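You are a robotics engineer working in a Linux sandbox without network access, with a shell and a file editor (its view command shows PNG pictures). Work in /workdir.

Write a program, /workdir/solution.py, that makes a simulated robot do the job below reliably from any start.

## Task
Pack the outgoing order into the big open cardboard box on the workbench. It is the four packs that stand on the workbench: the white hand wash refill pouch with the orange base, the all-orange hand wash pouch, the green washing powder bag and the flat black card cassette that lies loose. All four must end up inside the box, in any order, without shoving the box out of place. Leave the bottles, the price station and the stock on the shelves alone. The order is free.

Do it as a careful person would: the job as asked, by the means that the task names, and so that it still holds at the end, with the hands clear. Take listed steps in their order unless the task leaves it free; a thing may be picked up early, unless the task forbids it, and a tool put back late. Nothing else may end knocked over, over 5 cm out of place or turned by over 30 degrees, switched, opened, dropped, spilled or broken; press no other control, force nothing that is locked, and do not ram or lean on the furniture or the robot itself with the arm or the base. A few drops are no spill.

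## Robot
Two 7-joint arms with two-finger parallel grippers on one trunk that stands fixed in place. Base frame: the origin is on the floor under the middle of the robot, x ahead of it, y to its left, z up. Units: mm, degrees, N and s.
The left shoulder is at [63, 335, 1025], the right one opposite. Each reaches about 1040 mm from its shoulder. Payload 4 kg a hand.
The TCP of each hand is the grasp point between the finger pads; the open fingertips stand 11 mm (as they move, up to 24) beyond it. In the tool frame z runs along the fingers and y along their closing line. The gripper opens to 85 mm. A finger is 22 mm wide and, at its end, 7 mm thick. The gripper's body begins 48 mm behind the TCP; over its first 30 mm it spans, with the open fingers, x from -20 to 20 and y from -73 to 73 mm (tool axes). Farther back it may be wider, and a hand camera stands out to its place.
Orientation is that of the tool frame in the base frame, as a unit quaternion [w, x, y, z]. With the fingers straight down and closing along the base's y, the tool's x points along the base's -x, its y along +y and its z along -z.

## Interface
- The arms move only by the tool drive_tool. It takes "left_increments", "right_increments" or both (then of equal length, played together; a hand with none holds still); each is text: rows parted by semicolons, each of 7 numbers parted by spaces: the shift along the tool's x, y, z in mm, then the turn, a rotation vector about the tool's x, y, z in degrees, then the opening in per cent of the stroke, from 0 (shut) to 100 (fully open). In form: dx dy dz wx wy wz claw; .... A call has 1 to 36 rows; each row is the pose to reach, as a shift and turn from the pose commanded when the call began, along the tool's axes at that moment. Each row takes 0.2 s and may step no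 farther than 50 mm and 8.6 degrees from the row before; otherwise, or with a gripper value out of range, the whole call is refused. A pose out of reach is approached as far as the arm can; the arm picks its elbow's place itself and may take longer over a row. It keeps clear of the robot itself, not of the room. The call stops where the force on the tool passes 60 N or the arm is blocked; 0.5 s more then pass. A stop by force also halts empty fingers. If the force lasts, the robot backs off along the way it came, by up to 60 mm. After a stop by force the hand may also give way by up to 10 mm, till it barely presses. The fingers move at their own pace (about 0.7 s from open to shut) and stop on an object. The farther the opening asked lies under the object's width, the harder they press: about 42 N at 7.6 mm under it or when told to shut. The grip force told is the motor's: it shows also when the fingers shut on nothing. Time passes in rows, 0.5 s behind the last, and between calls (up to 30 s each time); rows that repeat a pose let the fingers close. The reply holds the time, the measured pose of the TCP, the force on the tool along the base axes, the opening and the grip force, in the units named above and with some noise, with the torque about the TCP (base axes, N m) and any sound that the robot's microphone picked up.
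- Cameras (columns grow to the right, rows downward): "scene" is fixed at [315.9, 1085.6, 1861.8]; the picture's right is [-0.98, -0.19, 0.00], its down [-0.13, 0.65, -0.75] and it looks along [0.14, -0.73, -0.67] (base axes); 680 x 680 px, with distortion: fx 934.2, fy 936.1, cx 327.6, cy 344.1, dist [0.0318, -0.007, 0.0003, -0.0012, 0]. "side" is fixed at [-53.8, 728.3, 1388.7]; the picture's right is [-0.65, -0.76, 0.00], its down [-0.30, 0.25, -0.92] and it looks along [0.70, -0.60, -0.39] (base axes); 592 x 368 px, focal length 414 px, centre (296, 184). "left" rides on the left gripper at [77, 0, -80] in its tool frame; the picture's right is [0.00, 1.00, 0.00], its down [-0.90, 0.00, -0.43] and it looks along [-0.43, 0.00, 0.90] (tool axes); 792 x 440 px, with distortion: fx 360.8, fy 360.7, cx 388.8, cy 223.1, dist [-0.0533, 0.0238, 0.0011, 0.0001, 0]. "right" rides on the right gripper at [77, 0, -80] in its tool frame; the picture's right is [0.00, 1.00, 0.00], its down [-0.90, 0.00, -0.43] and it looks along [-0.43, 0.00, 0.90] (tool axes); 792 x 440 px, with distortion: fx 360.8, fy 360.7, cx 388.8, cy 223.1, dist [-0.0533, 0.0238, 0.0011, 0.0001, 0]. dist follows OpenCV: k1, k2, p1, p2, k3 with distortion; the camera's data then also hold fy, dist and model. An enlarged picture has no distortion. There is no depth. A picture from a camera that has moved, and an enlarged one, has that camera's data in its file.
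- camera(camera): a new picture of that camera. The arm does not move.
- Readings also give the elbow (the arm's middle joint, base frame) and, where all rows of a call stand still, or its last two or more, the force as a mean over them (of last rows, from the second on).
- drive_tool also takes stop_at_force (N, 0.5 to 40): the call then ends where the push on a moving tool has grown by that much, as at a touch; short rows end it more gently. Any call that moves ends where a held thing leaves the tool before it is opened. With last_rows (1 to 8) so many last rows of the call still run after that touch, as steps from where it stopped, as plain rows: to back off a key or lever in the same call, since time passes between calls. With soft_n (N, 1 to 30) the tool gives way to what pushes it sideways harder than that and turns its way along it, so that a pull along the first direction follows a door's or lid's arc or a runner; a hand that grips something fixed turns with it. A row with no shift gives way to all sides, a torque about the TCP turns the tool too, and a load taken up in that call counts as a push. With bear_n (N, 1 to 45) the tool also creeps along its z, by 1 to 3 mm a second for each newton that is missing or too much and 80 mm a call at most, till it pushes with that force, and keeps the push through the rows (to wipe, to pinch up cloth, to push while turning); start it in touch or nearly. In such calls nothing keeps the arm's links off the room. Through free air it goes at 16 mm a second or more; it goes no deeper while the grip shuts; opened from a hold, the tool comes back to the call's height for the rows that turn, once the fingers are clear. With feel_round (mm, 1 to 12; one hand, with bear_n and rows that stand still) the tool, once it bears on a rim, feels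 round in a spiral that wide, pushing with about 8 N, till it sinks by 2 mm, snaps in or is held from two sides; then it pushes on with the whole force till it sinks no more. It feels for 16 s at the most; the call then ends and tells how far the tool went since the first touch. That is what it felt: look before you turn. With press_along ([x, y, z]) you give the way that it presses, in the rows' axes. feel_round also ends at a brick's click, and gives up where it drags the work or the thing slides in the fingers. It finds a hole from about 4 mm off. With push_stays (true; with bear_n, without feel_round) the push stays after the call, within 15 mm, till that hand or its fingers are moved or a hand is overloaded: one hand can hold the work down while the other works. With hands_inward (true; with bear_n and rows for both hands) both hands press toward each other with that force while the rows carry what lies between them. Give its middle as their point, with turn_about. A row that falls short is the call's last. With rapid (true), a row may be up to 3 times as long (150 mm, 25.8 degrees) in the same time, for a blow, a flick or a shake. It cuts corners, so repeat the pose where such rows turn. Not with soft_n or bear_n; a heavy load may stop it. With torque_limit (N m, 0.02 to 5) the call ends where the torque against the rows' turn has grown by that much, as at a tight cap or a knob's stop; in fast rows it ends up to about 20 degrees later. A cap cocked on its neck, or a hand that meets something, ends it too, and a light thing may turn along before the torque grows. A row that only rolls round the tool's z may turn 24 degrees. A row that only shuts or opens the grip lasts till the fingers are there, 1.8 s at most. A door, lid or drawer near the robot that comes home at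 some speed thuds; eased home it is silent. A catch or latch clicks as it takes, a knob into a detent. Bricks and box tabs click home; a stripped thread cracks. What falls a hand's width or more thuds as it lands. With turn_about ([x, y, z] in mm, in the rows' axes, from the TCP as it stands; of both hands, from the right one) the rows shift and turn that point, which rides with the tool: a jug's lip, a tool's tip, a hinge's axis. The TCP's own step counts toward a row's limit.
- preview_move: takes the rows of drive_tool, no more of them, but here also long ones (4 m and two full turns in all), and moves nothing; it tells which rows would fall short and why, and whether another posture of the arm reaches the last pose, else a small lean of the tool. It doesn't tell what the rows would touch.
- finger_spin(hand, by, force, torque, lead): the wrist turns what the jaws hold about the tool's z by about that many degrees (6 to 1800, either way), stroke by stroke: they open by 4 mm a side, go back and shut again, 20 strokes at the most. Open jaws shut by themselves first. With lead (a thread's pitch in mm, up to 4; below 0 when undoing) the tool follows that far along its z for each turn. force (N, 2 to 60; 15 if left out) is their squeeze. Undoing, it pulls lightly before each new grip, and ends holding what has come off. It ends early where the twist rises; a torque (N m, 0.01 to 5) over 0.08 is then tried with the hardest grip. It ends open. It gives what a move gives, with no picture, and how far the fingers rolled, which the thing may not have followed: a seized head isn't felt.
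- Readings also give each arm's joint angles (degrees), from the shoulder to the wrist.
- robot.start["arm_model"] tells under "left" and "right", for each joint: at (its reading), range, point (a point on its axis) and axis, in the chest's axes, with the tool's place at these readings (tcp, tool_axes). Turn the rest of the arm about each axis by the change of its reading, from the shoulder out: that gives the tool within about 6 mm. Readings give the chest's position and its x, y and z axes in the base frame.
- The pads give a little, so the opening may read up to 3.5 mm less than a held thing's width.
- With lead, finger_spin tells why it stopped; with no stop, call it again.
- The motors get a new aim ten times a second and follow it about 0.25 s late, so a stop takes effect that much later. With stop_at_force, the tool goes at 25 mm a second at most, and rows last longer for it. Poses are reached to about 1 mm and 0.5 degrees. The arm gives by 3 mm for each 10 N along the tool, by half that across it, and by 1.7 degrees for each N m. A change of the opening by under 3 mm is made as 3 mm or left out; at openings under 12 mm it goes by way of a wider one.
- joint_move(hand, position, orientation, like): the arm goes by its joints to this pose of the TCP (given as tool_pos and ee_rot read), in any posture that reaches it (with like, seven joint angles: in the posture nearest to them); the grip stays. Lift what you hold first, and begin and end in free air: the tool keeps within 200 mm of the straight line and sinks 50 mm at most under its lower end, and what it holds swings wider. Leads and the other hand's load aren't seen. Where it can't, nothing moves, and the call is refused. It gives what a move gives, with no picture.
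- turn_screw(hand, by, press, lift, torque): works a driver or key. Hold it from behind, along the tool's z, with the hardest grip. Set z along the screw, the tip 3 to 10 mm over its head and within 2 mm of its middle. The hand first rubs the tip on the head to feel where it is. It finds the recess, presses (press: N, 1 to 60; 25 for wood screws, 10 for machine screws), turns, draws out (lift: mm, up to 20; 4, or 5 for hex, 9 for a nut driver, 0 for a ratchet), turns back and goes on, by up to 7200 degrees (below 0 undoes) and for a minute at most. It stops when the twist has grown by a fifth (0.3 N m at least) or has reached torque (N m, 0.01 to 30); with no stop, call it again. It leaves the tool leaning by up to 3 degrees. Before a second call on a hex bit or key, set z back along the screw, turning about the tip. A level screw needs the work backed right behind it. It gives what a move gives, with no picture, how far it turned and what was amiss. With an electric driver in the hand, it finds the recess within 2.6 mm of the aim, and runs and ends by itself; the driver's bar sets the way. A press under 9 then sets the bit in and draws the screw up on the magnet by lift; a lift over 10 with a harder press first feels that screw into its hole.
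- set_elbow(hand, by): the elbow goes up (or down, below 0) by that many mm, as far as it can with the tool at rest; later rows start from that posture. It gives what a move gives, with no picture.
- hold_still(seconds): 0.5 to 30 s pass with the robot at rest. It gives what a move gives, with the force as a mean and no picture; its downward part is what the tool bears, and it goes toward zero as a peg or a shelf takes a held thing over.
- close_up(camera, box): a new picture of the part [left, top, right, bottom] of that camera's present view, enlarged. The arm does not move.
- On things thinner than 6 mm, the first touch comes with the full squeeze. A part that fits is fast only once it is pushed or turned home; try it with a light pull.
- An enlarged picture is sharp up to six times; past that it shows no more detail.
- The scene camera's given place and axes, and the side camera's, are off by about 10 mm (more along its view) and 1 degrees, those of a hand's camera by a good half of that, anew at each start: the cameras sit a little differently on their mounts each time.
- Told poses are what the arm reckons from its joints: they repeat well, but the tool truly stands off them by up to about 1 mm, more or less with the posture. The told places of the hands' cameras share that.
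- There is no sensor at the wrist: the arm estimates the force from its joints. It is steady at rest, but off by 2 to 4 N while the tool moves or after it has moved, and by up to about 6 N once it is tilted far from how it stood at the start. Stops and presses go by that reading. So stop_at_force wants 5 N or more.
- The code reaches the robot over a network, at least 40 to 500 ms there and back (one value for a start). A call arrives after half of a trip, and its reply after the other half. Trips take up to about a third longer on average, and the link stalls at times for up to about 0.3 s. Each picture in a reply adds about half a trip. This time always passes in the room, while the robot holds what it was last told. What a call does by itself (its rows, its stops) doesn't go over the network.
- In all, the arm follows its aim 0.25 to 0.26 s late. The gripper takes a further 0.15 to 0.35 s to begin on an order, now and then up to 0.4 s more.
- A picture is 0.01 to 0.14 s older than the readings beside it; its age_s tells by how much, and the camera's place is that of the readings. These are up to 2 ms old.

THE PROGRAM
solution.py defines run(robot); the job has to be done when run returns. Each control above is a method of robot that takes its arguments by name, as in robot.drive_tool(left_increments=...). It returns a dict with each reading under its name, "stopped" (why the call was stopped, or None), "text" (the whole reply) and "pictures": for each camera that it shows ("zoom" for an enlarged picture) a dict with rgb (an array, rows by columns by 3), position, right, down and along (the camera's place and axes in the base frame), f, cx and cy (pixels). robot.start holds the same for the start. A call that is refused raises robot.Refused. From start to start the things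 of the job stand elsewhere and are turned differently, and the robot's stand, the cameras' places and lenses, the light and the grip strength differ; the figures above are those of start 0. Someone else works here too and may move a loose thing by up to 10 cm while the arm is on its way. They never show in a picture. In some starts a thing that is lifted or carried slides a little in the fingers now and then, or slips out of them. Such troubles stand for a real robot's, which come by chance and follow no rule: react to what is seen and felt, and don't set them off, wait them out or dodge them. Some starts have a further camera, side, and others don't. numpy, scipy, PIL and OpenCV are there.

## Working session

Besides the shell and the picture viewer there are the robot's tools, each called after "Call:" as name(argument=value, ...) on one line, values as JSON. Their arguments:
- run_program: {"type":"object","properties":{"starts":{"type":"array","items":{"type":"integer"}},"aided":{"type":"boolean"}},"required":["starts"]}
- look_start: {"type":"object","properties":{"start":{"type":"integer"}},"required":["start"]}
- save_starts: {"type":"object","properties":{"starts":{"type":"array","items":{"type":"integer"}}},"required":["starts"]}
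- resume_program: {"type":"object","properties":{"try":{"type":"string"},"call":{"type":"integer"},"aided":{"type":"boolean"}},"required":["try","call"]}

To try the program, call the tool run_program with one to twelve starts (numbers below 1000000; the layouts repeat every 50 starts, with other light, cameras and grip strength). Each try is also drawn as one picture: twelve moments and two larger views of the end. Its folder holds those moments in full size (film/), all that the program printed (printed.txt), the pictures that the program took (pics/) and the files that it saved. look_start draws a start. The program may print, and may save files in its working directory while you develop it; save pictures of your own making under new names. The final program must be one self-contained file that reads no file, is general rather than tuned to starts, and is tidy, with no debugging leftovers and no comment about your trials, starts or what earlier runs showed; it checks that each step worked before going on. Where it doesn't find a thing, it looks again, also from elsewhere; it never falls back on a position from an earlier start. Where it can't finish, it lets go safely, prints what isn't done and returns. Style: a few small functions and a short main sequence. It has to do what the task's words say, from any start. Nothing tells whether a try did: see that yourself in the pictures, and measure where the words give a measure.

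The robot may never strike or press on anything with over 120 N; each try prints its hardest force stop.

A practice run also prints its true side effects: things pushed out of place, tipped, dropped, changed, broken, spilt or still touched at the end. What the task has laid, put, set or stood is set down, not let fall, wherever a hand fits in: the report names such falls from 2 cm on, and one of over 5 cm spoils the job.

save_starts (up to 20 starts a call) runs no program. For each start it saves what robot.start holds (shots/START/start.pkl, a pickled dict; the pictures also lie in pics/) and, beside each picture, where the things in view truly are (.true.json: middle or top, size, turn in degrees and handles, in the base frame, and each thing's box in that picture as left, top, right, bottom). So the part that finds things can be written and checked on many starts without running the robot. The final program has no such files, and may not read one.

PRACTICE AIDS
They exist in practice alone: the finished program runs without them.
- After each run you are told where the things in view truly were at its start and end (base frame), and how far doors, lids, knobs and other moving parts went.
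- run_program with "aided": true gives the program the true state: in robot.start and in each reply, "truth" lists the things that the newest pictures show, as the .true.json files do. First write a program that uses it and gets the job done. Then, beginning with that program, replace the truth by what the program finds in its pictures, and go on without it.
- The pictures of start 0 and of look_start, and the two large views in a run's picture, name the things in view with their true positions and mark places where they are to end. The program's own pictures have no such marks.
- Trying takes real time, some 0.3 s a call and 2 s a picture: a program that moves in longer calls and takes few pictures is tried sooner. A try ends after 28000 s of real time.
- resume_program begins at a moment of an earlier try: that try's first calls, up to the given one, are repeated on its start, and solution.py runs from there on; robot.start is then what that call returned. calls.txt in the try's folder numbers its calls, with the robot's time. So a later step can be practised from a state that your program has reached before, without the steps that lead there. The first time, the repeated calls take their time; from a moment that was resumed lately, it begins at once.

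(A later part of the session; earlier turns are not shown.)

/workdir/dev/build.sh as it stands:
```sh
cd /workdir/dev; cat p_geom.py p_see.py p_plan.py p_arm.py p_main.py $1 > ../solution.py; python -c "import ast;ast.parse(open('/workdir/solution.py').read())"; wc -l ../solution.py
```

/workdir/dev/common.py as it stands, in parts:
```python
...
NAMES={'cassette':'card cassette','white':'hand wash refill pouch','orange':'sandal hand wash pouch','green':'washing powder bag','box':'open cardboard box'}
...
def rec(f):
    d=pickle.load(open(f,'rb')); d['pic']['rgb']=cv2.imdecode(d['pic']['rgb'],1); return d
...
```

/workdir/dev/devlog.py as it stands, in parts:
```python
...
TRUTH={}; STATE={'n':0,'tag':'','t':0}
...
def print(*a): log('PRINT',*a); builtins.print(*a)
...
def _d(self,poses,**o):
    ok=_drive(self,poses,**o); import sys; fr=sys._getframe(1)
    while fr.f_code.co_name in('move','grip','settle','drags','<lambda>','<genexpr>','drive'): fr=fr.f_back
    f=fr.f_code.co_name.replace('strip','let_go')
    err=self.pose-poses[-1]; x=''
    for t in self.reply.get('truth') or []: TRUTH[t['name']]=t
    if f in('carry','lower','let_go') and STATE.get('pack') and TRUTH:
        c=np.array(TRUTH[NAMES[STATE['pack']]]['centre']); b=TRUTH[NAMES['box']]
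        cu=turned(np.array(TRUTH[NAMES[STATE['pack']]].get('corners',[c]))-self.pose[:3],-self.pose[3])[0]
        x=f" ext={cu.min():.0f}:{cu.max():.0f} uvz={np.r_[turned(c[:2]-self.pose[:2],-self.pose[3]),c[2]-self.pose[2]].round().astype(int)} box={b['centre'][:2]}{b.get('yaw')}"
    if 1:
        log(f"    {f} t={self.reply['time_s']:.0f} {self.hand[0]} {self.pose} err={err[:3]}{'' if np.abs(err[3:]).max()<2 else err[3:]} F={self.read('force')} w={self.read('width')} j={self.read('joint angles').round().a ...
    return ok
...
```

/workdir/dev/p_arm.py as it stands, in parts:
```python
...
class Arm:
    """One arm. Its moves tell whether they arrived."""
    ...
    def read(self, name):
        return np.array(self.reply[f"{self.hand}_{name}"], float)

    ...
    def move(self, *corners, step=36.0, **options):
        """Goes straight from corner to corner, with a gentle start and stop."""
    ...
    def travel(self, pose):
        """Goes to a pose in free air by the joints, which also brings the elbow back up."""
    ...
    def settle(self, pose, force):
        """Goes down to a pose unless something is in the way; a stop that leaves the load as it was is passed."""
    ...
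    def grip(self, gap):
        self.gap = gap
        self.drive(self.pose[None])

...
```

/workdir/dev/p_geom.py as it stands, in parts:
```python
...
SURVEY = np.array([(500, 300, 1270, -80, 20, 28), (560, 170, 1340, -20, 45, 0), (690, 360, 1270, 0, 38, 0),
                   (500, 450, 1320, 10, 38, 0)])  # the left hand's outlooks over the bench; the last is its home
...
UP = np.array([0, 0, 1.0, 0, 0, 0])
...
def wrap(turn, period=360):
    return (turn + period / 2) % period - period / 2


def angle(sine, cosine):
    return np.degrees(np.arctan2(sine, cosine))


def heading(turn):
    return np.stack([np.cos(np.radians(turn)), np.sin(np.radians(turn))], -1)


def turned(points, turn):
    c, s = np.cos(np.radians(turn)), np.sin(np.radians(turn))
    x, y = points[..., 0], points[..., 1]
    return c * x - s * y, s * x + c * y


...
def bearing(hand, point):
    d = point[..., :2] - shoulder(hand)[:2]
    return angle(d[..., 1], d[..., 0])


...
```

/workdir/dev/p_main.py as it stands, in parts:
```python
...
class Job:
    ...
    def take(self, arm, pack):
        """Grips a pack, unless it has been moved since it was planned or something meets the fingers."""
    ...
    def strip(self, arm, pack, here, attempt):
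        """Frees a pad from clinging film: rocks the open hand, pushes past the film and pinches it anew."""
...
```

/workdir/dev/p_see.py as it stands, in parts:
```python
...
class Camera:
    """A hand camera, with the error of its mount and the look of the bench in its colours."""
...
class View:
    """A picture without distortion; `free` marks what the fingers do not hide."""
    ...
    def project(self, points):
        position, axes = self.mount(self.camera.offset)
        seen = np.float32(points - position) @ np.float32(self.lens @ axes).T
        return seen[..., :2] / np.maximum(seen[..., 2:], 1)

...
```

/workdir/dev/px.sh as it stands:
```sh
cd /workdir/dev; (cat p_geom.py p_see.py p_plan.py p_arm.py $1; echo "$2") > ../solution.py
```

Call:
resume_program(try="103_start10", call=125, aided=true)

```text
start 10: the program ran to its end; ended at 355 s after 31 calls; force stops 0; side effects: powder was dropped, not set down; washing powder bag was let fall 5 cm into its place; picture: runs/104_start10/film.png
truly, at the start (base frame, mm): card cassette middle [548.0, 404.0, 775.0], turned 56.0 degrees; open cardboard box middle [637.0, -49.0, 880.0], turned 47.0 degrees; sandal hand wash pouch middle [519.0, -548.0, 872.0], turned 54.0 degrees; washing powder bag middle [849.0, 420.0, 870.0], turned -89.0 degrees; hand wash refill pouch middle [820.0, -414.0, 872.0], turned 104.0 degrees
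truly, at the end (base frame, mm): card cassette middle [748.0, -21.0, 781.0], turned 21.0 degrees; open cardboard box middle [637.0, -49.0, 880.0], turned 47.0 degrees; sandal hand wash pouch middle [519.0, -61.0, 877.0]; washing powder bag middle [672.0, -41.0, 814.0]; hand wash refill pouch middle [611.0, -145.0, 877.0]; middle workbench drawer middle [682.0, -180.0, 638.0], slid to 0.0 (shut 0.0, open 475.0); left workbench drawer middle [682.0, 225.0, 638.0], slid to 0.0 (shut 0.0, open 475.0)
truly, parts that move: left workbench drawer slides from 0 (shut) to 475 (open) mm: 0 at the start, 0 to 0 on the way, 0 at the end; middle workbench drawer slides from 0 (shut) to 475 (open) mm: 0 at the start, 0 to 0 on the way, 0 at the end; price station power key slides from 0 (shut) to 2 (open) mm: -0 at the start, -0 to -0 on the way, -0 at the end; price station lid turns from 0 (shut) to 92 (open) degrees: -0 at the start, -0 to -0 on the way, -0 at the end; price station print key slides from 0 (shut) to 2 (open) mm: -0 at the start, -0 to -0 on the way, -0 at the end; right workbench drawer slides from 0 (shut) to 475 (open) mm: 0 at the start, 0 to 0 on the way, 0 at the end
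```

```bash
cd /workdir/runs/104_start10; cat log.txt; python - <<'E'
import cv2,glob,numpy as np
rows=[]
for cam in('right','left'):
    fs=sorted(glob.glob(f'x_{cam}_*.png'))[:7]; fs=[fs[i] for i in (0,2,4,5,6)]
    ims=[cv2.imread(f)[:,246:546].copy() for f in fs]
    for i,f in zip(ims,fs): cv2.putText(i,f[-6:-4],(5,25),0,.8,(0,0,255),2)
    rows.append(np.hstack(ims))
cv2.imwrite('/workdir/dev/out/a.png',np.vstack(rows))
E
```

```text
00: z946 F[-1.  2.  1.] c[2, 10, 875] [[69, -32, 967], [74, 32, 772], [-43, 65, 776], [-78, -12, 980]] {'top_z': 982.0}
01: z945 F[-0.  2.  1.] c[5, 12, 875] [[76, -33, 980], [77, 36, 772], [-41, 68, 776], [-77, -13, 979]] {'top_z': 980.0}
02: z944 F[-1.  2.  1.] c[7, 21, 876] [[80, -17, 982], [78, 39, 770], [-41, 71, 774], [-75, 2, 981]] {'top_z': 983.0}
15: z958 F[ 3. -1.  0.] c[2, 0, 875] [[71, -52, 978], [79, 42, 781], [-40, 71, 786], [-82, -38, 972]] {'top_z': 979.0}
30: z976 F[ 2. -1. -1.] c[2, 1, 876] [[69, -50, 981], [80, 44, 783], [-40, 71, 787], [-83, -40, 971]] {'top_z': 981.0}
45: z992 F[0. 1. 0.] c[-17, -80, 815] [[37, -197, 855], [59, 21, 839], [-60, 35, 776], [-100, -181, 784]] {'top_z': 858.0}
60: z1005 F[-1.  2. -1.] c[-21, -80, 814] [[28, -197, 859], [49, 22, 850], [-61, 36, 795], [-101, -181, 771]] {'top_z': 862.0}
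75: z1021 F[-1. -1.  0.] c[-22, -79, 814] [[26, -196, 859], [49, 22, 850], [-62, 37, 795], [-103, -179, 771]] {'top_z': 862.0}
```

View /workdir/dev/out/a.png

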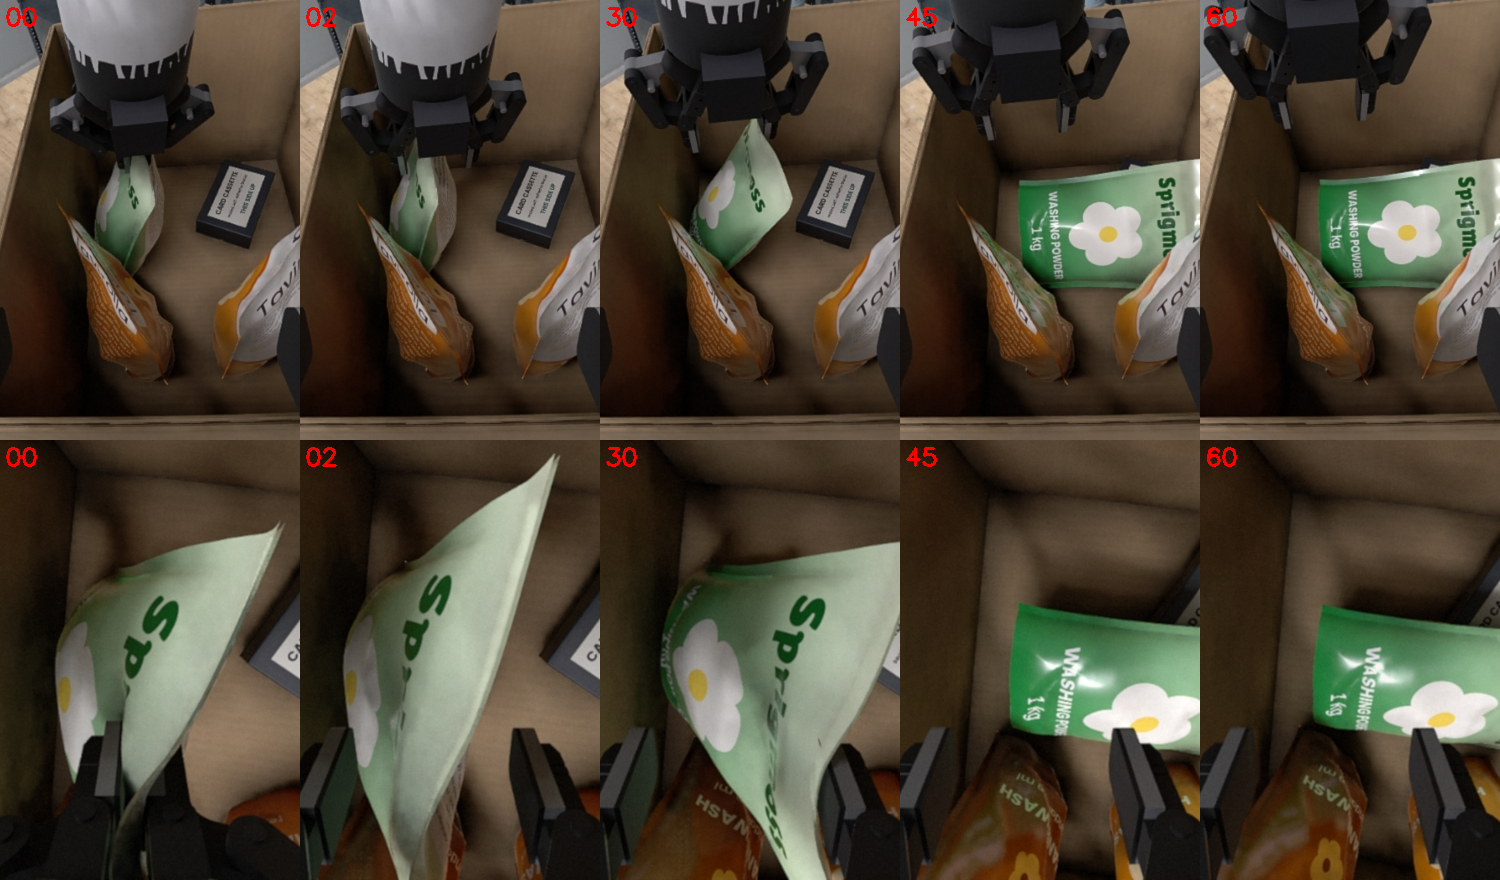

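```bash
cd /workdir/dev; cat > x21.py <<'E'

np.set_printoptions(precision=2, suppress=True, linewidth=200)
def log(*a):
    with open('log.txt','a') as f: print(*a,file=f)
def item(a):
    return [t for t in a.reply['truth'] if KEY in t['name']][0]
def wait(a,s): a.reply=a.robot.hold_still(seconds=s)
N=[0]
def show(a,tag,pic=True):
    t=item(a); p=a.pose; c=np.array([np.r_[turned(np.array(k[:2])-p[:2],-p[3]),k[2]-p[2]] for k in t['corners']])
    o=np.argsort(c[:,2]); lo,hi=c[o[:2]].mean(0),c[o[-2:]].mean(0); T=a.read('wrist_torque'); T=np.r_[turned(T[:2],-p[3])]
    N[0]+=1
    log(f"{N[0]:02d} {tag:8s} lean{p[5]:4.0f} tilt{p[4]:3.0f} w{a.read('width'):4.1f} n{len(c)} top{hi.round()} base{lo.round()} skew{angle(lo[1]-hi[1],hi[2]-lo[2]):4.0f} T{T} F{np.r_[turned(a.read('force')[:2],-p[3]),a.read('force')[2]].round(1)}")
    if pic: cv2.imwrite(f'x_{N[0]:02d}.png',a.robot.camera(camera=a.hand)['pictures'][a.hand]['rgb'][...,::-1])
def run(robot):
    a=Arm(robot,HAND)
    a.travel(SURVEY[-1]*a.mirror); robot.camera(camera=HAND); wait(a,.5)
    for lean in LEANS:
        t=item(a); c=np.array(t['centre']); out=bearing(HAND,c)
        if 'yaw' in t and not N[0]: az=out+wrap(t['yaw']-out,180)
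        else:
            k=np.array(t['corners']); k=k[np.argsort(k[:,2])[-2:]]; c=k.mean(0); d=k[1]-k[0]; az+=wrap(angle(d[1],d[0])-az,180)
            if c[2]<960: log('toppled'); return
        home=np.r_[c[:2]-heading(az+90)*lean*.57,TOP-47,az,TILT,lean]
        if not N[0]: a.travel(home+150*UP)
        a.gap=55; a.move(home+85*UP,step=20); a.move(home,step=8); a.grip(0); show(a,f'grip{lean}'); a.move(a.pose+70*UP,step=28); up=a.pose; show(a,'up')
        for l in (-15,15,0):
            a.move(np.r_[up[:5],l],step=28); show(a,'hang')
        p=np.r_[home[:5],lean/2]; a.move(p+40*UP,step=20); show(a,'near'); a.settle(p-25*UP,7.9); show(a,'set'); a.grip(55); show(a,'open'); a.move(a.pose+85*UP,step=8); show(a,'off')
E
sh px.sh x21.py "KEY='powder'; HAND='left'; TOP=980; TILT=12; LEANS=[0,-22,22,0,-12]"
```

```text
(no output)
```

Call:
run_program(starts=[5], aided=true)

```text
start 5: the program ran to its end; ended at 88 s after 64 calls; force stops 0; side effects: none; picture: runs/105_start5/film.png
truly, at the start (base frame, mm): card cassette middle [446.0, 403.0, 775.0], turned 53.0 degrees; open cardboard box middle [810.0, 41.0, 880.0], turned 145.0 degrees; sandal hand wash pouch middle [481.0, -309.0, 872.0], turned 143.0 degrees; washing powder bag middle [620.0, 498.0, 870.0], turned 95.0 degrees; hand wash refill pouch middle [751.0, -395.0, 872.0], turned 75.0 degrees
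truly, at the end (base frame, mm): card cassette middle [446.0, 403.0, 775.0], turned 53.0 degrees; open cardboard box middle [810.0, 41.0, 880.0], turned 145.0 degrees; sandal hand wash pouch middle [481.0, -309.0, 872.0], turned 143.0 degrees; washing powder bag middle [614.0, 489.0, 867.0]; hand wash refill pouch middle [751.0, -395.0, 872.0], turned 75.0 degrees; bottle cap middle [909.0, 486.0, 970.0], turned -80.0 degrees; bottle cap middle [920.0, 370.0, 942.0], turned -110.0 degrees; toilet cleaner bottle middle [910.0, 480.0, 861.0], turned -80.0 degrees; disinfectant bottle middle [920.0, 370.0, 853.0], turned -110.0 degrees
```

```bash
cat /workdir/runs/105_start5/log.txt
```

```text
01 grip0    lean   0 tilt 12 w 7.6 n4 top[ 1.  3. 45.] base[ 0. -0. 30.] skew -14 T[0.6  0.27] F[ 1.  -3.1 -3.1]
02 up       lean   0 tilt 12 w 7.9 n4 top[ 3.  8. 43.] base[  -6.  -27. -174.] skew  -9 T[0.18 0.34] F[  1.5  -1.7 -12.1]
03 hang     lean -15 tilt 12 w 7.6 n4 top[ 5. 17. 39.] base[ -17.  -46. -170.] skew -17 T[0.34 0.3 ] F[  2.   -1.5 -10.5]
04 hang     lean  14 tilt 12 w 7.6 n4 top[82.  3. 29.] base[ -63.    1. -164.] skew  -1 T[0.  0.4] F[  2.    0.4 -11. ]
05 hang     lean   1 tilt 12 w 7.2 n4 top[83.  3. 34.] base[ -64.   -4. -134.] skew  -2 T[0.02 0.38] F[  2.   -0.5 -10.6]
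06 near     lean  -0 tilt 12 w 6.5 n4 top[85.  5. 29.] base[ -74.   -7. -171.] skew  -4 T[0.48 0.18] F[  0.2  -1.5 -10.6]
07 set      lean  -0 tilt 12 w 4.0 n4 top[84.  8. 25.] base[ -78.   -9. -172.] skew  -5 T[0.47 0.41] F[ 0.1 -1.1  0. ]
08 open     lean  -0 tilt 12 w55.2 n4 top[-18.  -0.  34.] base[-18.  -0.  26.] skew   0 T[0.19 0.09] F[-0.4 -1.1 -0.4]
09 off      lean  -0 tilt 12 w55.2 n4 top[-22.   0. -46.] base[-22.  -3. -54.] skew -25 T[0.45 0.53] F[ 3.6 -2.9  0.5]
10 grip-22  lean -22 tilt 12 w 5.2 n4 top[-0.  7. 42.] base[  -2.  -35. -164.] skew -11 T[0.62 0.68] F[ 3.  -3.4  0.8]
11 up       lean -22 tilt 12 w 6.0 n4 top[ 1. 11. 37.] base[ -13.  -43. -174.] skew -14 T[0.59 0.24] F[  0.6  -3.7 -10.4]
12 hang     lean -15 tilt 12 w 4.8 n4 top[ 3. 11. 36.] base[ -17.  -40. -177.] skew -14 T[0.37 0.27] F[  1.9  -2.1 -10.6]
13 hang     lean  15 tilt 12 w 4.3 n4 top[ 4. -5. 36.] base[ -24.   27. -141.] skew  10 T[0.02 0.78] F[  4.5  -1.  -11. ]
14 hang     lean   1 tilt 12 w 2.9 n4 top[ 4.  7. 27.] base[  8. -11. -83.] skew  -9 T[0.27 0.19] F[  0.2  -2.4 -10.5]
15 near     lean -11 tilt 12 w 1.6 n4 top[ 1.  7. 32.] base[ -8. -11. -84.] skew  -9 T[0.18 0.45] F[ 2.5 -1.2 -9.2]
16 set      lean -11 tilt 12 w 1.6 n4 top[-0.  6. 33.] base[ -5. -13. -84.] skew  -9 T[0.19 0.48] F[ 2.6 -1.9 -2.3]
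17 open     lean -11 tilt 12 w54.8 n4 top[16. -4. 33.] base[15. -7. 18.] skew -13 T[0.22 0.37] F[ 1.8 -1.5 -0.5]
18 off      lean -11 tilt 12 w54.8 n4 top[ 15.  -3. -51.] base[ 15.  -7. -66.] skew -15 T[0.07 0.09] F[ 0.7 -0.3  0.1]
19 grip22   lean  20 tilt 13 w 0.0 n4 top[ -0.  10. -41.] base[ -1.   6. -56.] skew -15 T[0.16 0.19] F[ 1.3  0.2 -1.3]
20 up       lean  20 tilt 13 w 0.0 n4 top[ -0.   8. -48.] base[ -1.   4. -63.] skew -15 T[0.17 0.29] F[ 1.1  0.7 -1.2]
21 hang     lean -15 tilt 13 w 0.0 n4 top[ -0.   7. -47.] base[ -0.   3. -62.] skew -15 T[0.02 0.19] F[ 2.2  0.3 -1.7]
22 hang     lean  15 tilt 13 w 0.0 n4 top[  0.   9. -48.] base[ -0.   5. -63.] skew -15 T[0.15 0.3 ] F[0.9 0.  0.4]
23 hang     lean   0 tilt 12 w 0.0 n4 top[ -1.   8. -48.] base[ -1.   4. -63.] skew -15 T[0.44 0.27] F[ 1.5 -2.1 -3.8]
24 near     lean  11 tilt 12 w 0.0 n4 top[-79.  14. -23.] base[ 79.  15. -24.] skew  22 T[0.   0.17] F[ 1.1 -0.2 -0.2]
25 set      lean  11 tilt 12 w 0.0 n4 top[-1. 30. 20.] base[  -3.   -9. -158.] skew -12 T[0.16 0.48] F[ 2.5 -0.7  3.4]
26 open     lean  11 tilt 12 w54.8 n4 top[ 2. 64. 20.] base[ -10.   -1. -158.] skew -20 T[0.22 0.28] F[ 1.1 -1.6 -0.8]
27 off      lean  11 tilt 12 w54.8 n4 top[-80.  14. -53.] base[ 78.  15. -63.] skew   3 T[0.19 0.52] F[ 2.3 -0.  -1.9]
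toppled
```

```bash
cd /workdir/dev; cat > t_reg.py <<'E'
import re,glob,sys
import numpy as np
np.set_printoptions(precision=2,suppress=True,linewidth=220)
def nums(s): return np.array(re.findall(r'-?\d+\.?\d*|nan',s),float)
def rows(name,pats=('0[3-8]*','103*')):
  R=[]
  for d in sorted(sum([glob.glob('/workdir/runs/'+p) for p in pats],[])):
    try: L=open(d+'/log.txt').read().split('\n')
    except: continue
    cur=[]; take=None; err=None
    for l in L:
        s=l.strip()
        if s.startswith('loc') and 'n=2' in s and ' IN' not in s and 'box' not in s and 'err' in s: err=nums(re.search(r'err (\[[^\]]*\])',s)[1])
        if s.startswith('take') and 'w=' in s: take=(nums(re.search(r' [lr] (\[[^\]]*\])',l)[1]),float(re.search(r'w=(\S+)',l)[1]))
        if s.startswith('WAY'): cur=[]
        elif s.startswith(('carry','lower','let_go')):
            p=nums(re.search(r' [lr] (\[[^\]]*\])',l)[1]); m=re.search(r'uvz=(\[[^\]]*\])',l)
            if m: cur.append((s.split()[0],p,nums(m[1]),float(re.search(r'w=(\S+)',l)[1])))
        elif s.startswith('LET_GO '+name):
            c=[x for x in cur if x[0]=='carry']; lo=[x for x in cur if x[0]=='lower']; lg=[x for x in cur if x[0]=='let_go']
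            if len(c)==2 and lo and len(lg)>5 and take is not None and err is not None:
                z=lg[-1][1][2]+lg[-1][2][2]
                R.append((d.split('/')[-1],take[0][5],c[0][1][5],c[1][1][5],lo[-1][1][5],take[1],lo[-1][3],take[0][4],lo[-1][1][4],err[1],c[0][2][1],c[1][2][1],lo[0][2][1],lo[-1][2][1],lg[0][2][1],np.median([x[2][1] for x in lg[1:5]]),z,len(lg)))
  return R
if __name__=='__main__':
  for name in ('green','orange','white'):
    R=rows(name); A=np.array([r[1:] for r in R]); print(name,len(R),'toppled',(A[:,15]<865).sum())
    for col,n in((11,'near'),(13,'open'),(14,'after')):
        y=A[:,col]; X=np.c_[A[:,:4],A[:,8],np.ones(len(A))]; b=np.linalg.lstsq(X,y,rcond=None)[0]; print('  ',n,'sd',y.std().round(1),'coef(grasp,high,over,down,err,1)',b,'resid',(y-X@b).std().round(1))
    if name=='green':
        print('lg lh lo ld | w0 w1 | t0 t1 | err | vh vo vn vs vopen vafter | z n')
        for r in sorted(R,key=lambda r:r[15]): 
            if abs(r[15])>17 or r[16]<865: print(f'{r[0]:14s}',' '.join(f'{x:4.0f}' for x in r[1:]))
E
python t_reg.py
```

```text
green 74 toppled 3
   near sd 3.0 coef(grasp,high,over,down,err,1) [ 0.08 -0.02 -0.1   0.55  0.12  0.75] resid 2.2
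   open sd 10.5 coef(grasp,high,over,down,err,1) [-0.27  0.04 -0.53  1.49  0.57  1.01] resid 8.3
   after sd 13.3 coef(grasp,high,over,down,err,1) [-0.9   0.28 -0.41  1.15  0.81  1.99] resid 10.9
lg lh lo ld | w0 w1 | t0 t1 | err | vh vo vn vs vopen vafter | z n
058_start36       8    5    2    1    4    1   25   31   -1    2    0    3    7   -8  -36  874    7
085_start235     12   17    7    6    7    2   26   39    3    8    3    2    1  -13  -29  875    7
068_start123     18   28    1    2    6    2   12   12   -4   16    1   -1    0  -22  -24  875    7
083_start158      3    8   -8   -8    4    2   27   36   -3    6   -4    1   -2  -13  -23  875   13
103_start42      20   29   22    0    7    5   14   12   -2   15   13    0   -2  -16  -22  874    7
068_start168      2    2   -4   -6    4    2   26   28   -2    4    1   -2   -5  -15  -19  875    7
066_start111     -4  -14    8    7    6    2   18   19   -5   -9    4    5    7   15   18  875    7
067_start115     -4   -5    9    7    3    2   34   34    0   -1    8    4    6   15   18  876    7
103_start10     -21  -31  -16    5    8    6   10   14    3  -18   -6    8    8   23   20  813    7
103_start47      -4   -6   -0    0    8    4   14   14    2   -1    3    4    3   16   20  875    7
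066_start113     -5   -7    1    2   11    6    7    8    2   -3    3    5    4   18   22  875    7
061_start74      -6   -1    2    2    3    2   34   34   -3   -2    1    1    0   15   22  874   20
103_start18      -0    0    3    2    3    2   30   31   -2    1    2    2    2   17   22  823   19
085_start234    -21  -26    0    2    7    2   19   19   -2  -15    2    1    4   16   25  875    7
062_start110    -22  -30  -19   -1    8    6    8   11    1  -13   -8    4    5   19   26  875    7
083_start47      -5   -6    3    4    7    4   16   18    3    1    5    5    7   21   26  859    7
069_start127     13   18    3    2   11    2   12   12    3    9    3    1    2   17   39  875    7
orange 72 toppled 1
   near sd 2.4 coef(grasp,high,over,down,err,1) [-0.16  0.   -0.03  0.42  0.07  0.3 ] resid 2.0
   open sd 8.5 coef(grasp,high,over,down,err,1) [-0.83 -0.14 -0.3   1.05  0.38  2.46] resid 7.0
   after sd 8.1 coef(grasp,high,over,down,err,1) [-0.07 -0.34 -0.33  1.19 -0.07  1.86] resid 6.5
white 73 toppled 2
   near sd 4.0 coef(grasp,high,over,down,err,1) [-0.52  0.17 -0.07  0.48  0.42  0.96] resid 3.3
   open sd 10.3 coef(grasp,high,over,down,err,1) [-0.55  0.04 -0.23  0.82  1.17  2.17] resid 8.9
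   after sd 10.2 coef(grasp,high,over,down,err,1) [-0.18 -0.07 -0.14  1.05  1.16  2.03] resid 8.9
```

```bash
cd /workdir/dev; cat > devpic.py <<'E'

def _snap(arm,tag):
    r=arm.robot.camera(camera=arm.hand)
    for t in r.get('truth') or []: TRUTH[t['name']]=t
    p=dict(r['pictures'][arm.hand]); p['rgb']=cv2.imencode('.png',p['rgb'])[1]; STATE['k']=STATE.get('k',0)+1
    pickle.dump({'pic':p,'pose':arm.pose,'hand':arm.hand,'gap':arm.gap,'w':arm.read('width'),'truth':dict(TRUTH),'cam':(arm.camera.offset,arm.camera.wood),
                 'things':[(t.name,t.pose,t.packed) for t in (STATE['job'].box,*STATE['job'].packs)]},open(f"h{STATE['k']:02d}_{STATE['pack']}_{tag}.pkl",'wb'))
_move=Arm.move
def _m(self,*a,**k):
    import sys; fr=sys._getframe(1); f=fr.f_code.co_name; ok=_move(self,*a,**k)
    if STATE.get('pack','cassette')!='cassette':
        if f=='lower': _snap(self,'near')
        elif f=='let_go': _snap(self,'gone')
    return ok
Arm.move=_m
_grip=Arm.grip
def _g(self,gap):
    import sys; f=sys._getframe(1).f_code.co_name; on=f=='let_go' and STATE['pack']!='cassette'
    if on: _snap(self,'set')
    _grip(self,gap)
    if on: _snap(self,'open')
Arm.grip=_g
E
sed -i "s/in('move','grip','settle','drags','<lambda>','<genexpr>','drive')/in('move','grip','settle','drags','<lambda>','<genexpr>','drive','_m','_g')/" devlog.py; sh build.sh "devlog.py devpic.py"
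```

```text
1025 ../solution.py
```

Call:
run_program(starts=[10,18,127,110,234,113,235], aided=true)

```text
start 10: the program ran to its end; ended at 374 s after 170 calls; force stops 0; side effects: none; picture: runs/106_start10/film.png
truly, at the start (base frame, mm): card cassette middle [548.0, 404.0, 775.0], turned 56.0 degrees; open cardboard box middle [637.0, -49.0, 880.0], turned 47.0 degrees; sandal hand wash pouch middle [519.0, -548.0, 872.0], turned 54.0 degrees; washing powder bag middle [849.0, 420.0, 870.0], turned -89.0 degrees; hand wash refill pouch middle [820.0, -414.0, 872.0], turned 104.0 degrees
truly, at the end (base frame, mm): card cassette middle [664.0, 46.0, 781.0], turned -2.0 degrees; open cardboard box middle [637.0, -49.0, 880.0], turned 47.0 degrees; sandal hand wash pouch middle [602.0, -176.0, 877.0]; washing powder bag middle [706.0, -84.0, 875.0]; hand wash refill pouch middle [533.0, -93.0, 877.0]
truly, parts that move: left workbench drawer slides from 0 (shut) to 475 (open) mm: 0 at the start, 0 to 0 on the way, 0 at the end; middle workbench drawer slides from 0 (shut) to 475 (open) mm: 0 at the start, 0 to 0 on the way, 0 at the end; price station power key slides from 0 (shut) to 2 (open) mm: -0 at the start, -0 to -0 on the way, -0 at the end; price station lid turns from 0 (shut) to 92 (open) degrees: -0 at the start, -0 to -0 on the way, -0 at the end; price station print key slides from 0 (shut) to 2 (open) mm: -0 at the start, -0 to -0 on the way, -0 at the end; right workbench drawer slides from 0 (shut) to 475 (open) mm: 0 at the start, 0 to 0 on the way, 0 at the end

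start 18: the program ran to its end; ended at 439 s after 155 calls; force stops 0; side effects: none; picture: runs/106_start18/film.png
truly, at the start (base frame, mm): card cassette middle [586.0, 405.0, 775.0], turned 87.0 degrees; open cardboard box middle [852.0, 48.0, 880.0], turned 145.0 degrees; sandal hand wash pouch middle [488.0, -154.0, 872.0], turned -94.0 degrees; washing powder bag middle [804.0, 363.0, 870.0], turned -5.0 degrees; hand wash refill pouch middle [672.0, -381.0, 872.0], turned -10.0 degrees
truly, at the end (base frame, mm): card cassette middle [939.0, 54.0, 781.0], turned -14.0 degrees; open cardboard box middle [852.0, 48.0, 880.0], turned 145.0 degrees; sandal hand wash pouch middle [815.0, -13.0, 877.0]; washing powder bag middle [804.0, 147.0, 875.0]; hand wash refill pouch middle [763.0, 50.0, 877.0]
truly, parts that move: price station power key slides from 0 (shut) to 2 (open) mm: -0 at the start, -0 to -0 on the way, -0 at the end; price station lid turns from 0 (shut) to 92 (open) degrees: -0 at the start, -0 to -0 on the way, -0 at the end; price station print key slides from 0 (shut) to 2 (open) mm: -0 at the start, -0 to -0 on the way, -0 at the end

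start 127: the program ran to its end; ended at 356 s after 156 calls; force stops 0; side effects: none; picture: runs/106_start127/film.png
truly, at the start (base frame, mm): card cassette middle [492.0, 262.0, 775.0], turned 141.0 degrees; open cardboard box middle [578.0, -22.0, 880.0], turned 165.0 degrees; sandal hand wash pouch middle [528.0, -563.0, 872.0], turned 164.0 degrees; washing powder bag middle [773.0, 486.0, 870.0], turned 145.0 degrees; hand wash refill pouch middle [777.0, -367.0, 872.0], turned -4.0 degrees
truly, at the end (base frame, mm): card cassette middle [650.0, 18.0, 781.0], turned -173.0 degrees; open cardboard box middle [578.0, -22.0, 880.0], turned 165.0 degrees; sandal hand wash pouch middle [492.0, -49.0, 877.0]; washing powder bag middle [664.0, -99.0, 875.0]; hand wash refill pouch middle [496.0, 47.0, 877.0]
truly, parts that move: price station power key slides from 0 (shut) to 2 (open) mm: -0 at the start, -0 to -0 on the way, -0 at the end; price station lid turns from 0 (shut) to 92 (open) degrees: -0 at the start, -0 to -0 on the way, -0 at the end; price station print key slides from 0 (shut) to 2 (open) mm: -0 at the start, -0 to -0 on the way, -0 at the end

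start 110: the program ran to its end; ended at 390 s after 175 calls; force stops 0; side effects: none; picture: runs/106_start110/film.png
truly, at the start (base frame, mm): card cassette middle [548.0, 404.0, 775.0], turned 56.0 degrees; open cardboard box middle [637.0, -50.0, 880.0], turned 47.0 degrees; sandal hand wash pouch middle [519.0, -548.0, 872.0], turned 53.0 degrees; washing powder bag middle [849.0, 420.0, 870.0], turned -89.0 degrees; hand wash refill pouch middle [820.0, -414.0, 872.0], turned 103.0 degrees
truly, at the end (base frame, mm): card cassette middle [665.0, 43.0, 781.0], turned -8.0 degrees; open cardboard box middle [637.0, -50.0, 880.0], turned 47.0 degrees; sandal hand wash pouch middle [611.0, -170.0, 878.0]; washing powder bag middle [643.0, -52.0, 875.0]; hand wash refill pouch middle [510.0, -86.0, 877.0]
truly, parts that move: left workbench drawer slides from 0 (shut) to 475 (open) mm: 0 at the start, 0 to 0 on the way, 0 at the end; middle workbench drawer slides from 0 (shut) to 475 (open) mm: 0 at the start, 0 to 0 on the way, 0 at the end; price station power key slides from 0 (shut) to 2 (open) mm: -0 at the start, -0 to -0 on the way, -0 at the end; price station lid turns from 0 (shut) to 92 (open) degrees: -0 at the start, -0 to -0 on the way, -0 at the end; price station print key slides from 0 (shut) to 2 (open) mm: -0 at the start, -0 to -0 on the way, -0 at the end; right workbench drawer slides from 0 (shut) to 475 (open) mm: 0 at the start, 0 to 0 on the way, 0 at the end

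start 234: the program ran to its end; ended at 453 s after 175 calls; force stops 0; side effects: none; picture: runs/106_start234/film.png
truly, at the start (base frame, mm): card cassette middle [603.0, 467.0, 775.0], turned -51.0 degrees; open cardboard box middle [765.0, -18.0, 880.0], turned -23.0 degrees; sandal hand wash pouch middle [513.0, -486.0, 872.0], turned 34.0 degrees; washing powder bag middle [881.0, 380.0, 870.0], turned 61.0 degrees; hand wash refill pouch middle [840.0, -381.0, 872.0], turned -115.0 degrees
truly, at the end (base frame, mm): card cassette middle [829.0, -78.0, 781.0], turned -31.0 degrees; open cardboard box middle [765.0, -18.0, 880.0], turned -23.0 degrees; sandal hand wash pouch middle [847.0, 30.0, 877.0]; washing powder bag middle [655.0, -22.0, 875.0]; hand wash refill pouch middle [700.0, 60.0, 877.0]
truly, parts that move: left workbench drawer slides from 0 (shut) to 475 (open) mm: 0 at the start, 0 to 0 on the way, 0 at the end; middle workbench drawer slides from 0 (shut) to 475 (open) mm: 0 at the start, 0 to 0 on the way, 0 at the end; price station power key slides from 0 (shut) to 2 (open) mm: -0 at the start, -0 to -0 on the way, -0 at the end; price station lid turns from 0 (shut) to 92 (open) degrees: -0 at the start, -0 to -0 on the way, -0 at the end; price station print key slides from 0 (shut) to 2 (open) mm: -0 at the start, -0 to -0 on the way, -0 at the end; right workbench drawer slides from 0 (shut) to 475 (open) mm: 0 at the start, 0 to 0 on the way, 0 at the end

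start 113: the program ran to its end; ended at 384 s after 156 calls; force stops 0; side effects: none; picture: runs/106_start113/film.png
truly, at the start (base frame, mm): card cassette middle [485.0, 456.0, 775.0], turned 177.0 degrees; open cardboard box middle [587.0, 94.0, 880.0], turned 22.0 degrees; sandal hand wash pouch middle [629.0, -208.0, 872.0], turned -173.0 degrees; washing powder bag middle [668.0, 438.0, 870.0], turned -124.0 degrees; hand wash refill pouch middle [509.0, -402.0, 872.0], turned 119.0 degrees
truly, at the end (base frame, mm): card cassette middle [682.0, 120.0, 781.0], turned 139.0 degrees; open cardboard box middle [587.0, 94.0, 880.0], turned 22.0 degrees; sandal hand wash pouch middle [617.0, 31.0, 878.0]; washing powder bag middle [560.0, 144.0, 875.0]; hand wash refill pouch middle [500.0, 36.0, 877.0]
truly, parts that move: price station power key slides from 0 (shut) to 2 (open) mm: -0 at the start, -0 to -0 on the way, -0 at the end; price station lid turns from 0 (shut) to 92 (open) degrees: -0 at the start, -0 to -0 on the way, -0 at the end; price station print key slides from 0 (shut) to 2 (open) mm: -0 at the start, -0 to -0 on the way, -0 at the end

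start 235: the program ran to its end; ended at 393 s after 155 calls; force stops 0; side effects: none; picture: runs/106_start235/film.png
truly, at the start (base frame, mm): card cassette middle [757.0, 335.0, 775.0], turned 99.0 degrees; open cardboard box middle [857.0, 99.0, 880.0], turned 0.0 degrees; sandal hand wash pouch middle [545.0, -563.0, 872.0], turned 45.0 degrees; washing powder bag middle [868.0, 515.0, 870.0], turned 165.0 degrees; hand wash refill pouch middle [826.0, -335.0, 872.0], turned 174.0 degrees
truly, at the end (base frame, mm): card cassette middle [943.0, 144.0, 781.0], turned -177.0 degrees; open cardboard box middle [857.0, 99.0, 880.0], turned 0.0 degrees; sandal hand wash pouch middle [841.0, 29.0, 878.0]; washing powder bag middle [761.0, 157.0, 875.0]; hand wash refill pouch middle [741.0, 51.0, 877.0]
truly, parts that move: price station power key slides from 0 (shut) to 2 (open) mm: -0 at the start, -0 to -0 on the way, -0 at the end; left workbench drawer slides from 0 (shut) to 475 (open) mm: 0 at the start, 0 to 0 on the way, 0 at the end; middle workbench drawer slides from 0 (shut) to 475 (open) mm: 0 at the start, 0 to 0 on the way, 0 at the end; price station lid turns from 0 (shut) to 92 (open) degrees: -0 at the start, -0 to -0 on the way, -0 at the end; price station print key slides from 0 (shut) to 2 (open) mm: -0 at the start, -0 to -0 on the way, -0 at the end; right workbench drawer slides from 0 (shut) to 475 (open) mm: 0 at the start, 0 to 0 on the way, 0 at the end
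```

```bash
cd /workdir/dev; python sm.py 106; cat > v_h.py <<'E'
import sys
from ld import *
def cases(pats,name):
    for d in sorted(sum([glob.glob('/workdir/runs/'+p+'*') for p in pats],[])):
        fs={f.split('_')[-1][:-4]:f for f in sorted(glob.glob(f'{d}/h*_{name}_*.pkl'))}
        if len(fs)<4: continue
        R={k:rec(f) for k,f in fs.items()}; p=R['set']['pose']; c=np.array(R['gone']['truth'][NAMES[name]]['centre'])
        yield d,R,np.r_[turned(c[:2]-p[:2],-p[3]),c[2]]
def view(r):
    cam=Camera(); cam.offset,cam.wood=r['cam']; return View(r['pic'],cam)
if __name__=='__main__':
    name=sys.argv[1]; cols=[]
    for d,R,c in sorted(cases(sys.argv[2:],name),key=lambda x:x[2][1]):
        ims=[]
        for k in('near','set','open'):
            v=view(R[k]); im=v.rgb[...,::-1].copy(); p=R[k]['pose']
            line=np.array([np.r_[p[:2]+heading(p[3])*u,p[2]-z] for u,z in((0,0),(0,110),(70,110),(70,0))]); px=v.project(line).round().astype(int)
            cv2.polylines(im,[px],False,(0,0,255),1); im=im[:,266:516].copy()
            cv2.putText(im,f"{d.split('start')[1]} {k} v{c[1]:.0f} l{p[5]:.0f} t{p[4]:.0f}",(3,15),0,.5,(0,255,255),1); ims.append(im[:400])
        cols.append(np.vstack(ims))
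    cv2.imwrite('out/a.png',np.hstack(cols[:8]))
E
python v_h.py green 106
```

```text
106_start10 T C1.8 c1.7 c1.2 ✓ W0.8 w0.9 ✓ O1.3 o1.2!v22[-7.0, 0.0, -3.0] ✓ G1.2 g1.4 SNAG19 ✓ sw18 c:1.7/0,1.8/2,1.8/1,1.7/0 w:0.5/7,0.5/6,0.5/12 o:0.8/4,0.9/2 g:0.6/13
106_start18 T P6.3/29s C1.8 c1.8 c1.5 ✓ P6.1/17s W0.7 w0.6 ✓ P6.5/12s O1.2 o0.7 ✓ P5.3/3s G1.0 g0.9 ✓ sw33 c:1.7/2,1.7/2,1.7/3,1.7/2 w:0.6/3,0.5/2,0.5/15 o:0.6/2,1.0/1 g:1.0/2
106_start110 T C1.8 c1.8 c0.2!v12[72.0, 18.0, 23.0] TAKE cassette✗ C1.8 TAKE cassette✗ C1.8 c1.8 c1.2 ✓ W0.8 w0.9 ✓ O1.3 o0.7!v28[-8.0, 3.0, -2.0] ✓ G1.1 g1.3 ✓ sw18 c:1.7/2,1.8/2,1.8/2,1.7/2 w:0.5/1,0.6/2,0.6/25 o:0.9/5,1.1/1 g:0.6/2
106_start113 T C1.8 c1.7 c1.5 ✓ O1.4 o0.7 ✓ W1.0 w0.8 ✓ G1.4 g1.1 ✓ sw34 c:1.7/0,1.8/1,1.8/2,1.7/0 o:0.7/8,0.8/7,0.7/7 w:0.5/6,0.6/8 g:0.7/1
106_start127 T C1.8 c1.8 c1.4 ✓ W0.8 w0.7 ✓ O1.3 o0.9 ✓ G1.4 g1.2 ✓ sw19 c:1.8/1,1.8/3,1.8/2,1.8/1 w:0.8/2,0.7/1,0.6/3 o:0.6/17,0.6/14 g:1.0/3
106_start234 T C1.8 c1.8 c0.3!v12[-6.0, 38.0, -18.0] TAKE cassette✗ C1.8 TAKE cassette✗ C1.8 c1.8 c1.3 ✓ W0.8 w0.7!v23[8.0, 2.0, -4.0] ✓ P4.5/5s O1.2 o0.6 ✓ P4.6/2s G1.2 g1.2 ✓ sw13 c:1.8/1,1.8/2,1.8/2,1.8/2 w:0.6/1,0.6/1,0.5/3 o:0.6/14,0.6/12 g:0.9/2
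106_start235 T P7.5/32s C1.8 c1.8 c1.7 ✓ P7.2/19s W0.8 w0.6 ✓ P7.4/13s O1.3 o0.8 ✓ G1.3 g1.4 ✓ sw31 c:1.8/2,1.8/2,1.8/2,1.7/1 w:0.4/9,0.4/15,0.5/4 o:0.6/5,0.9/0 g:0.8/3
```

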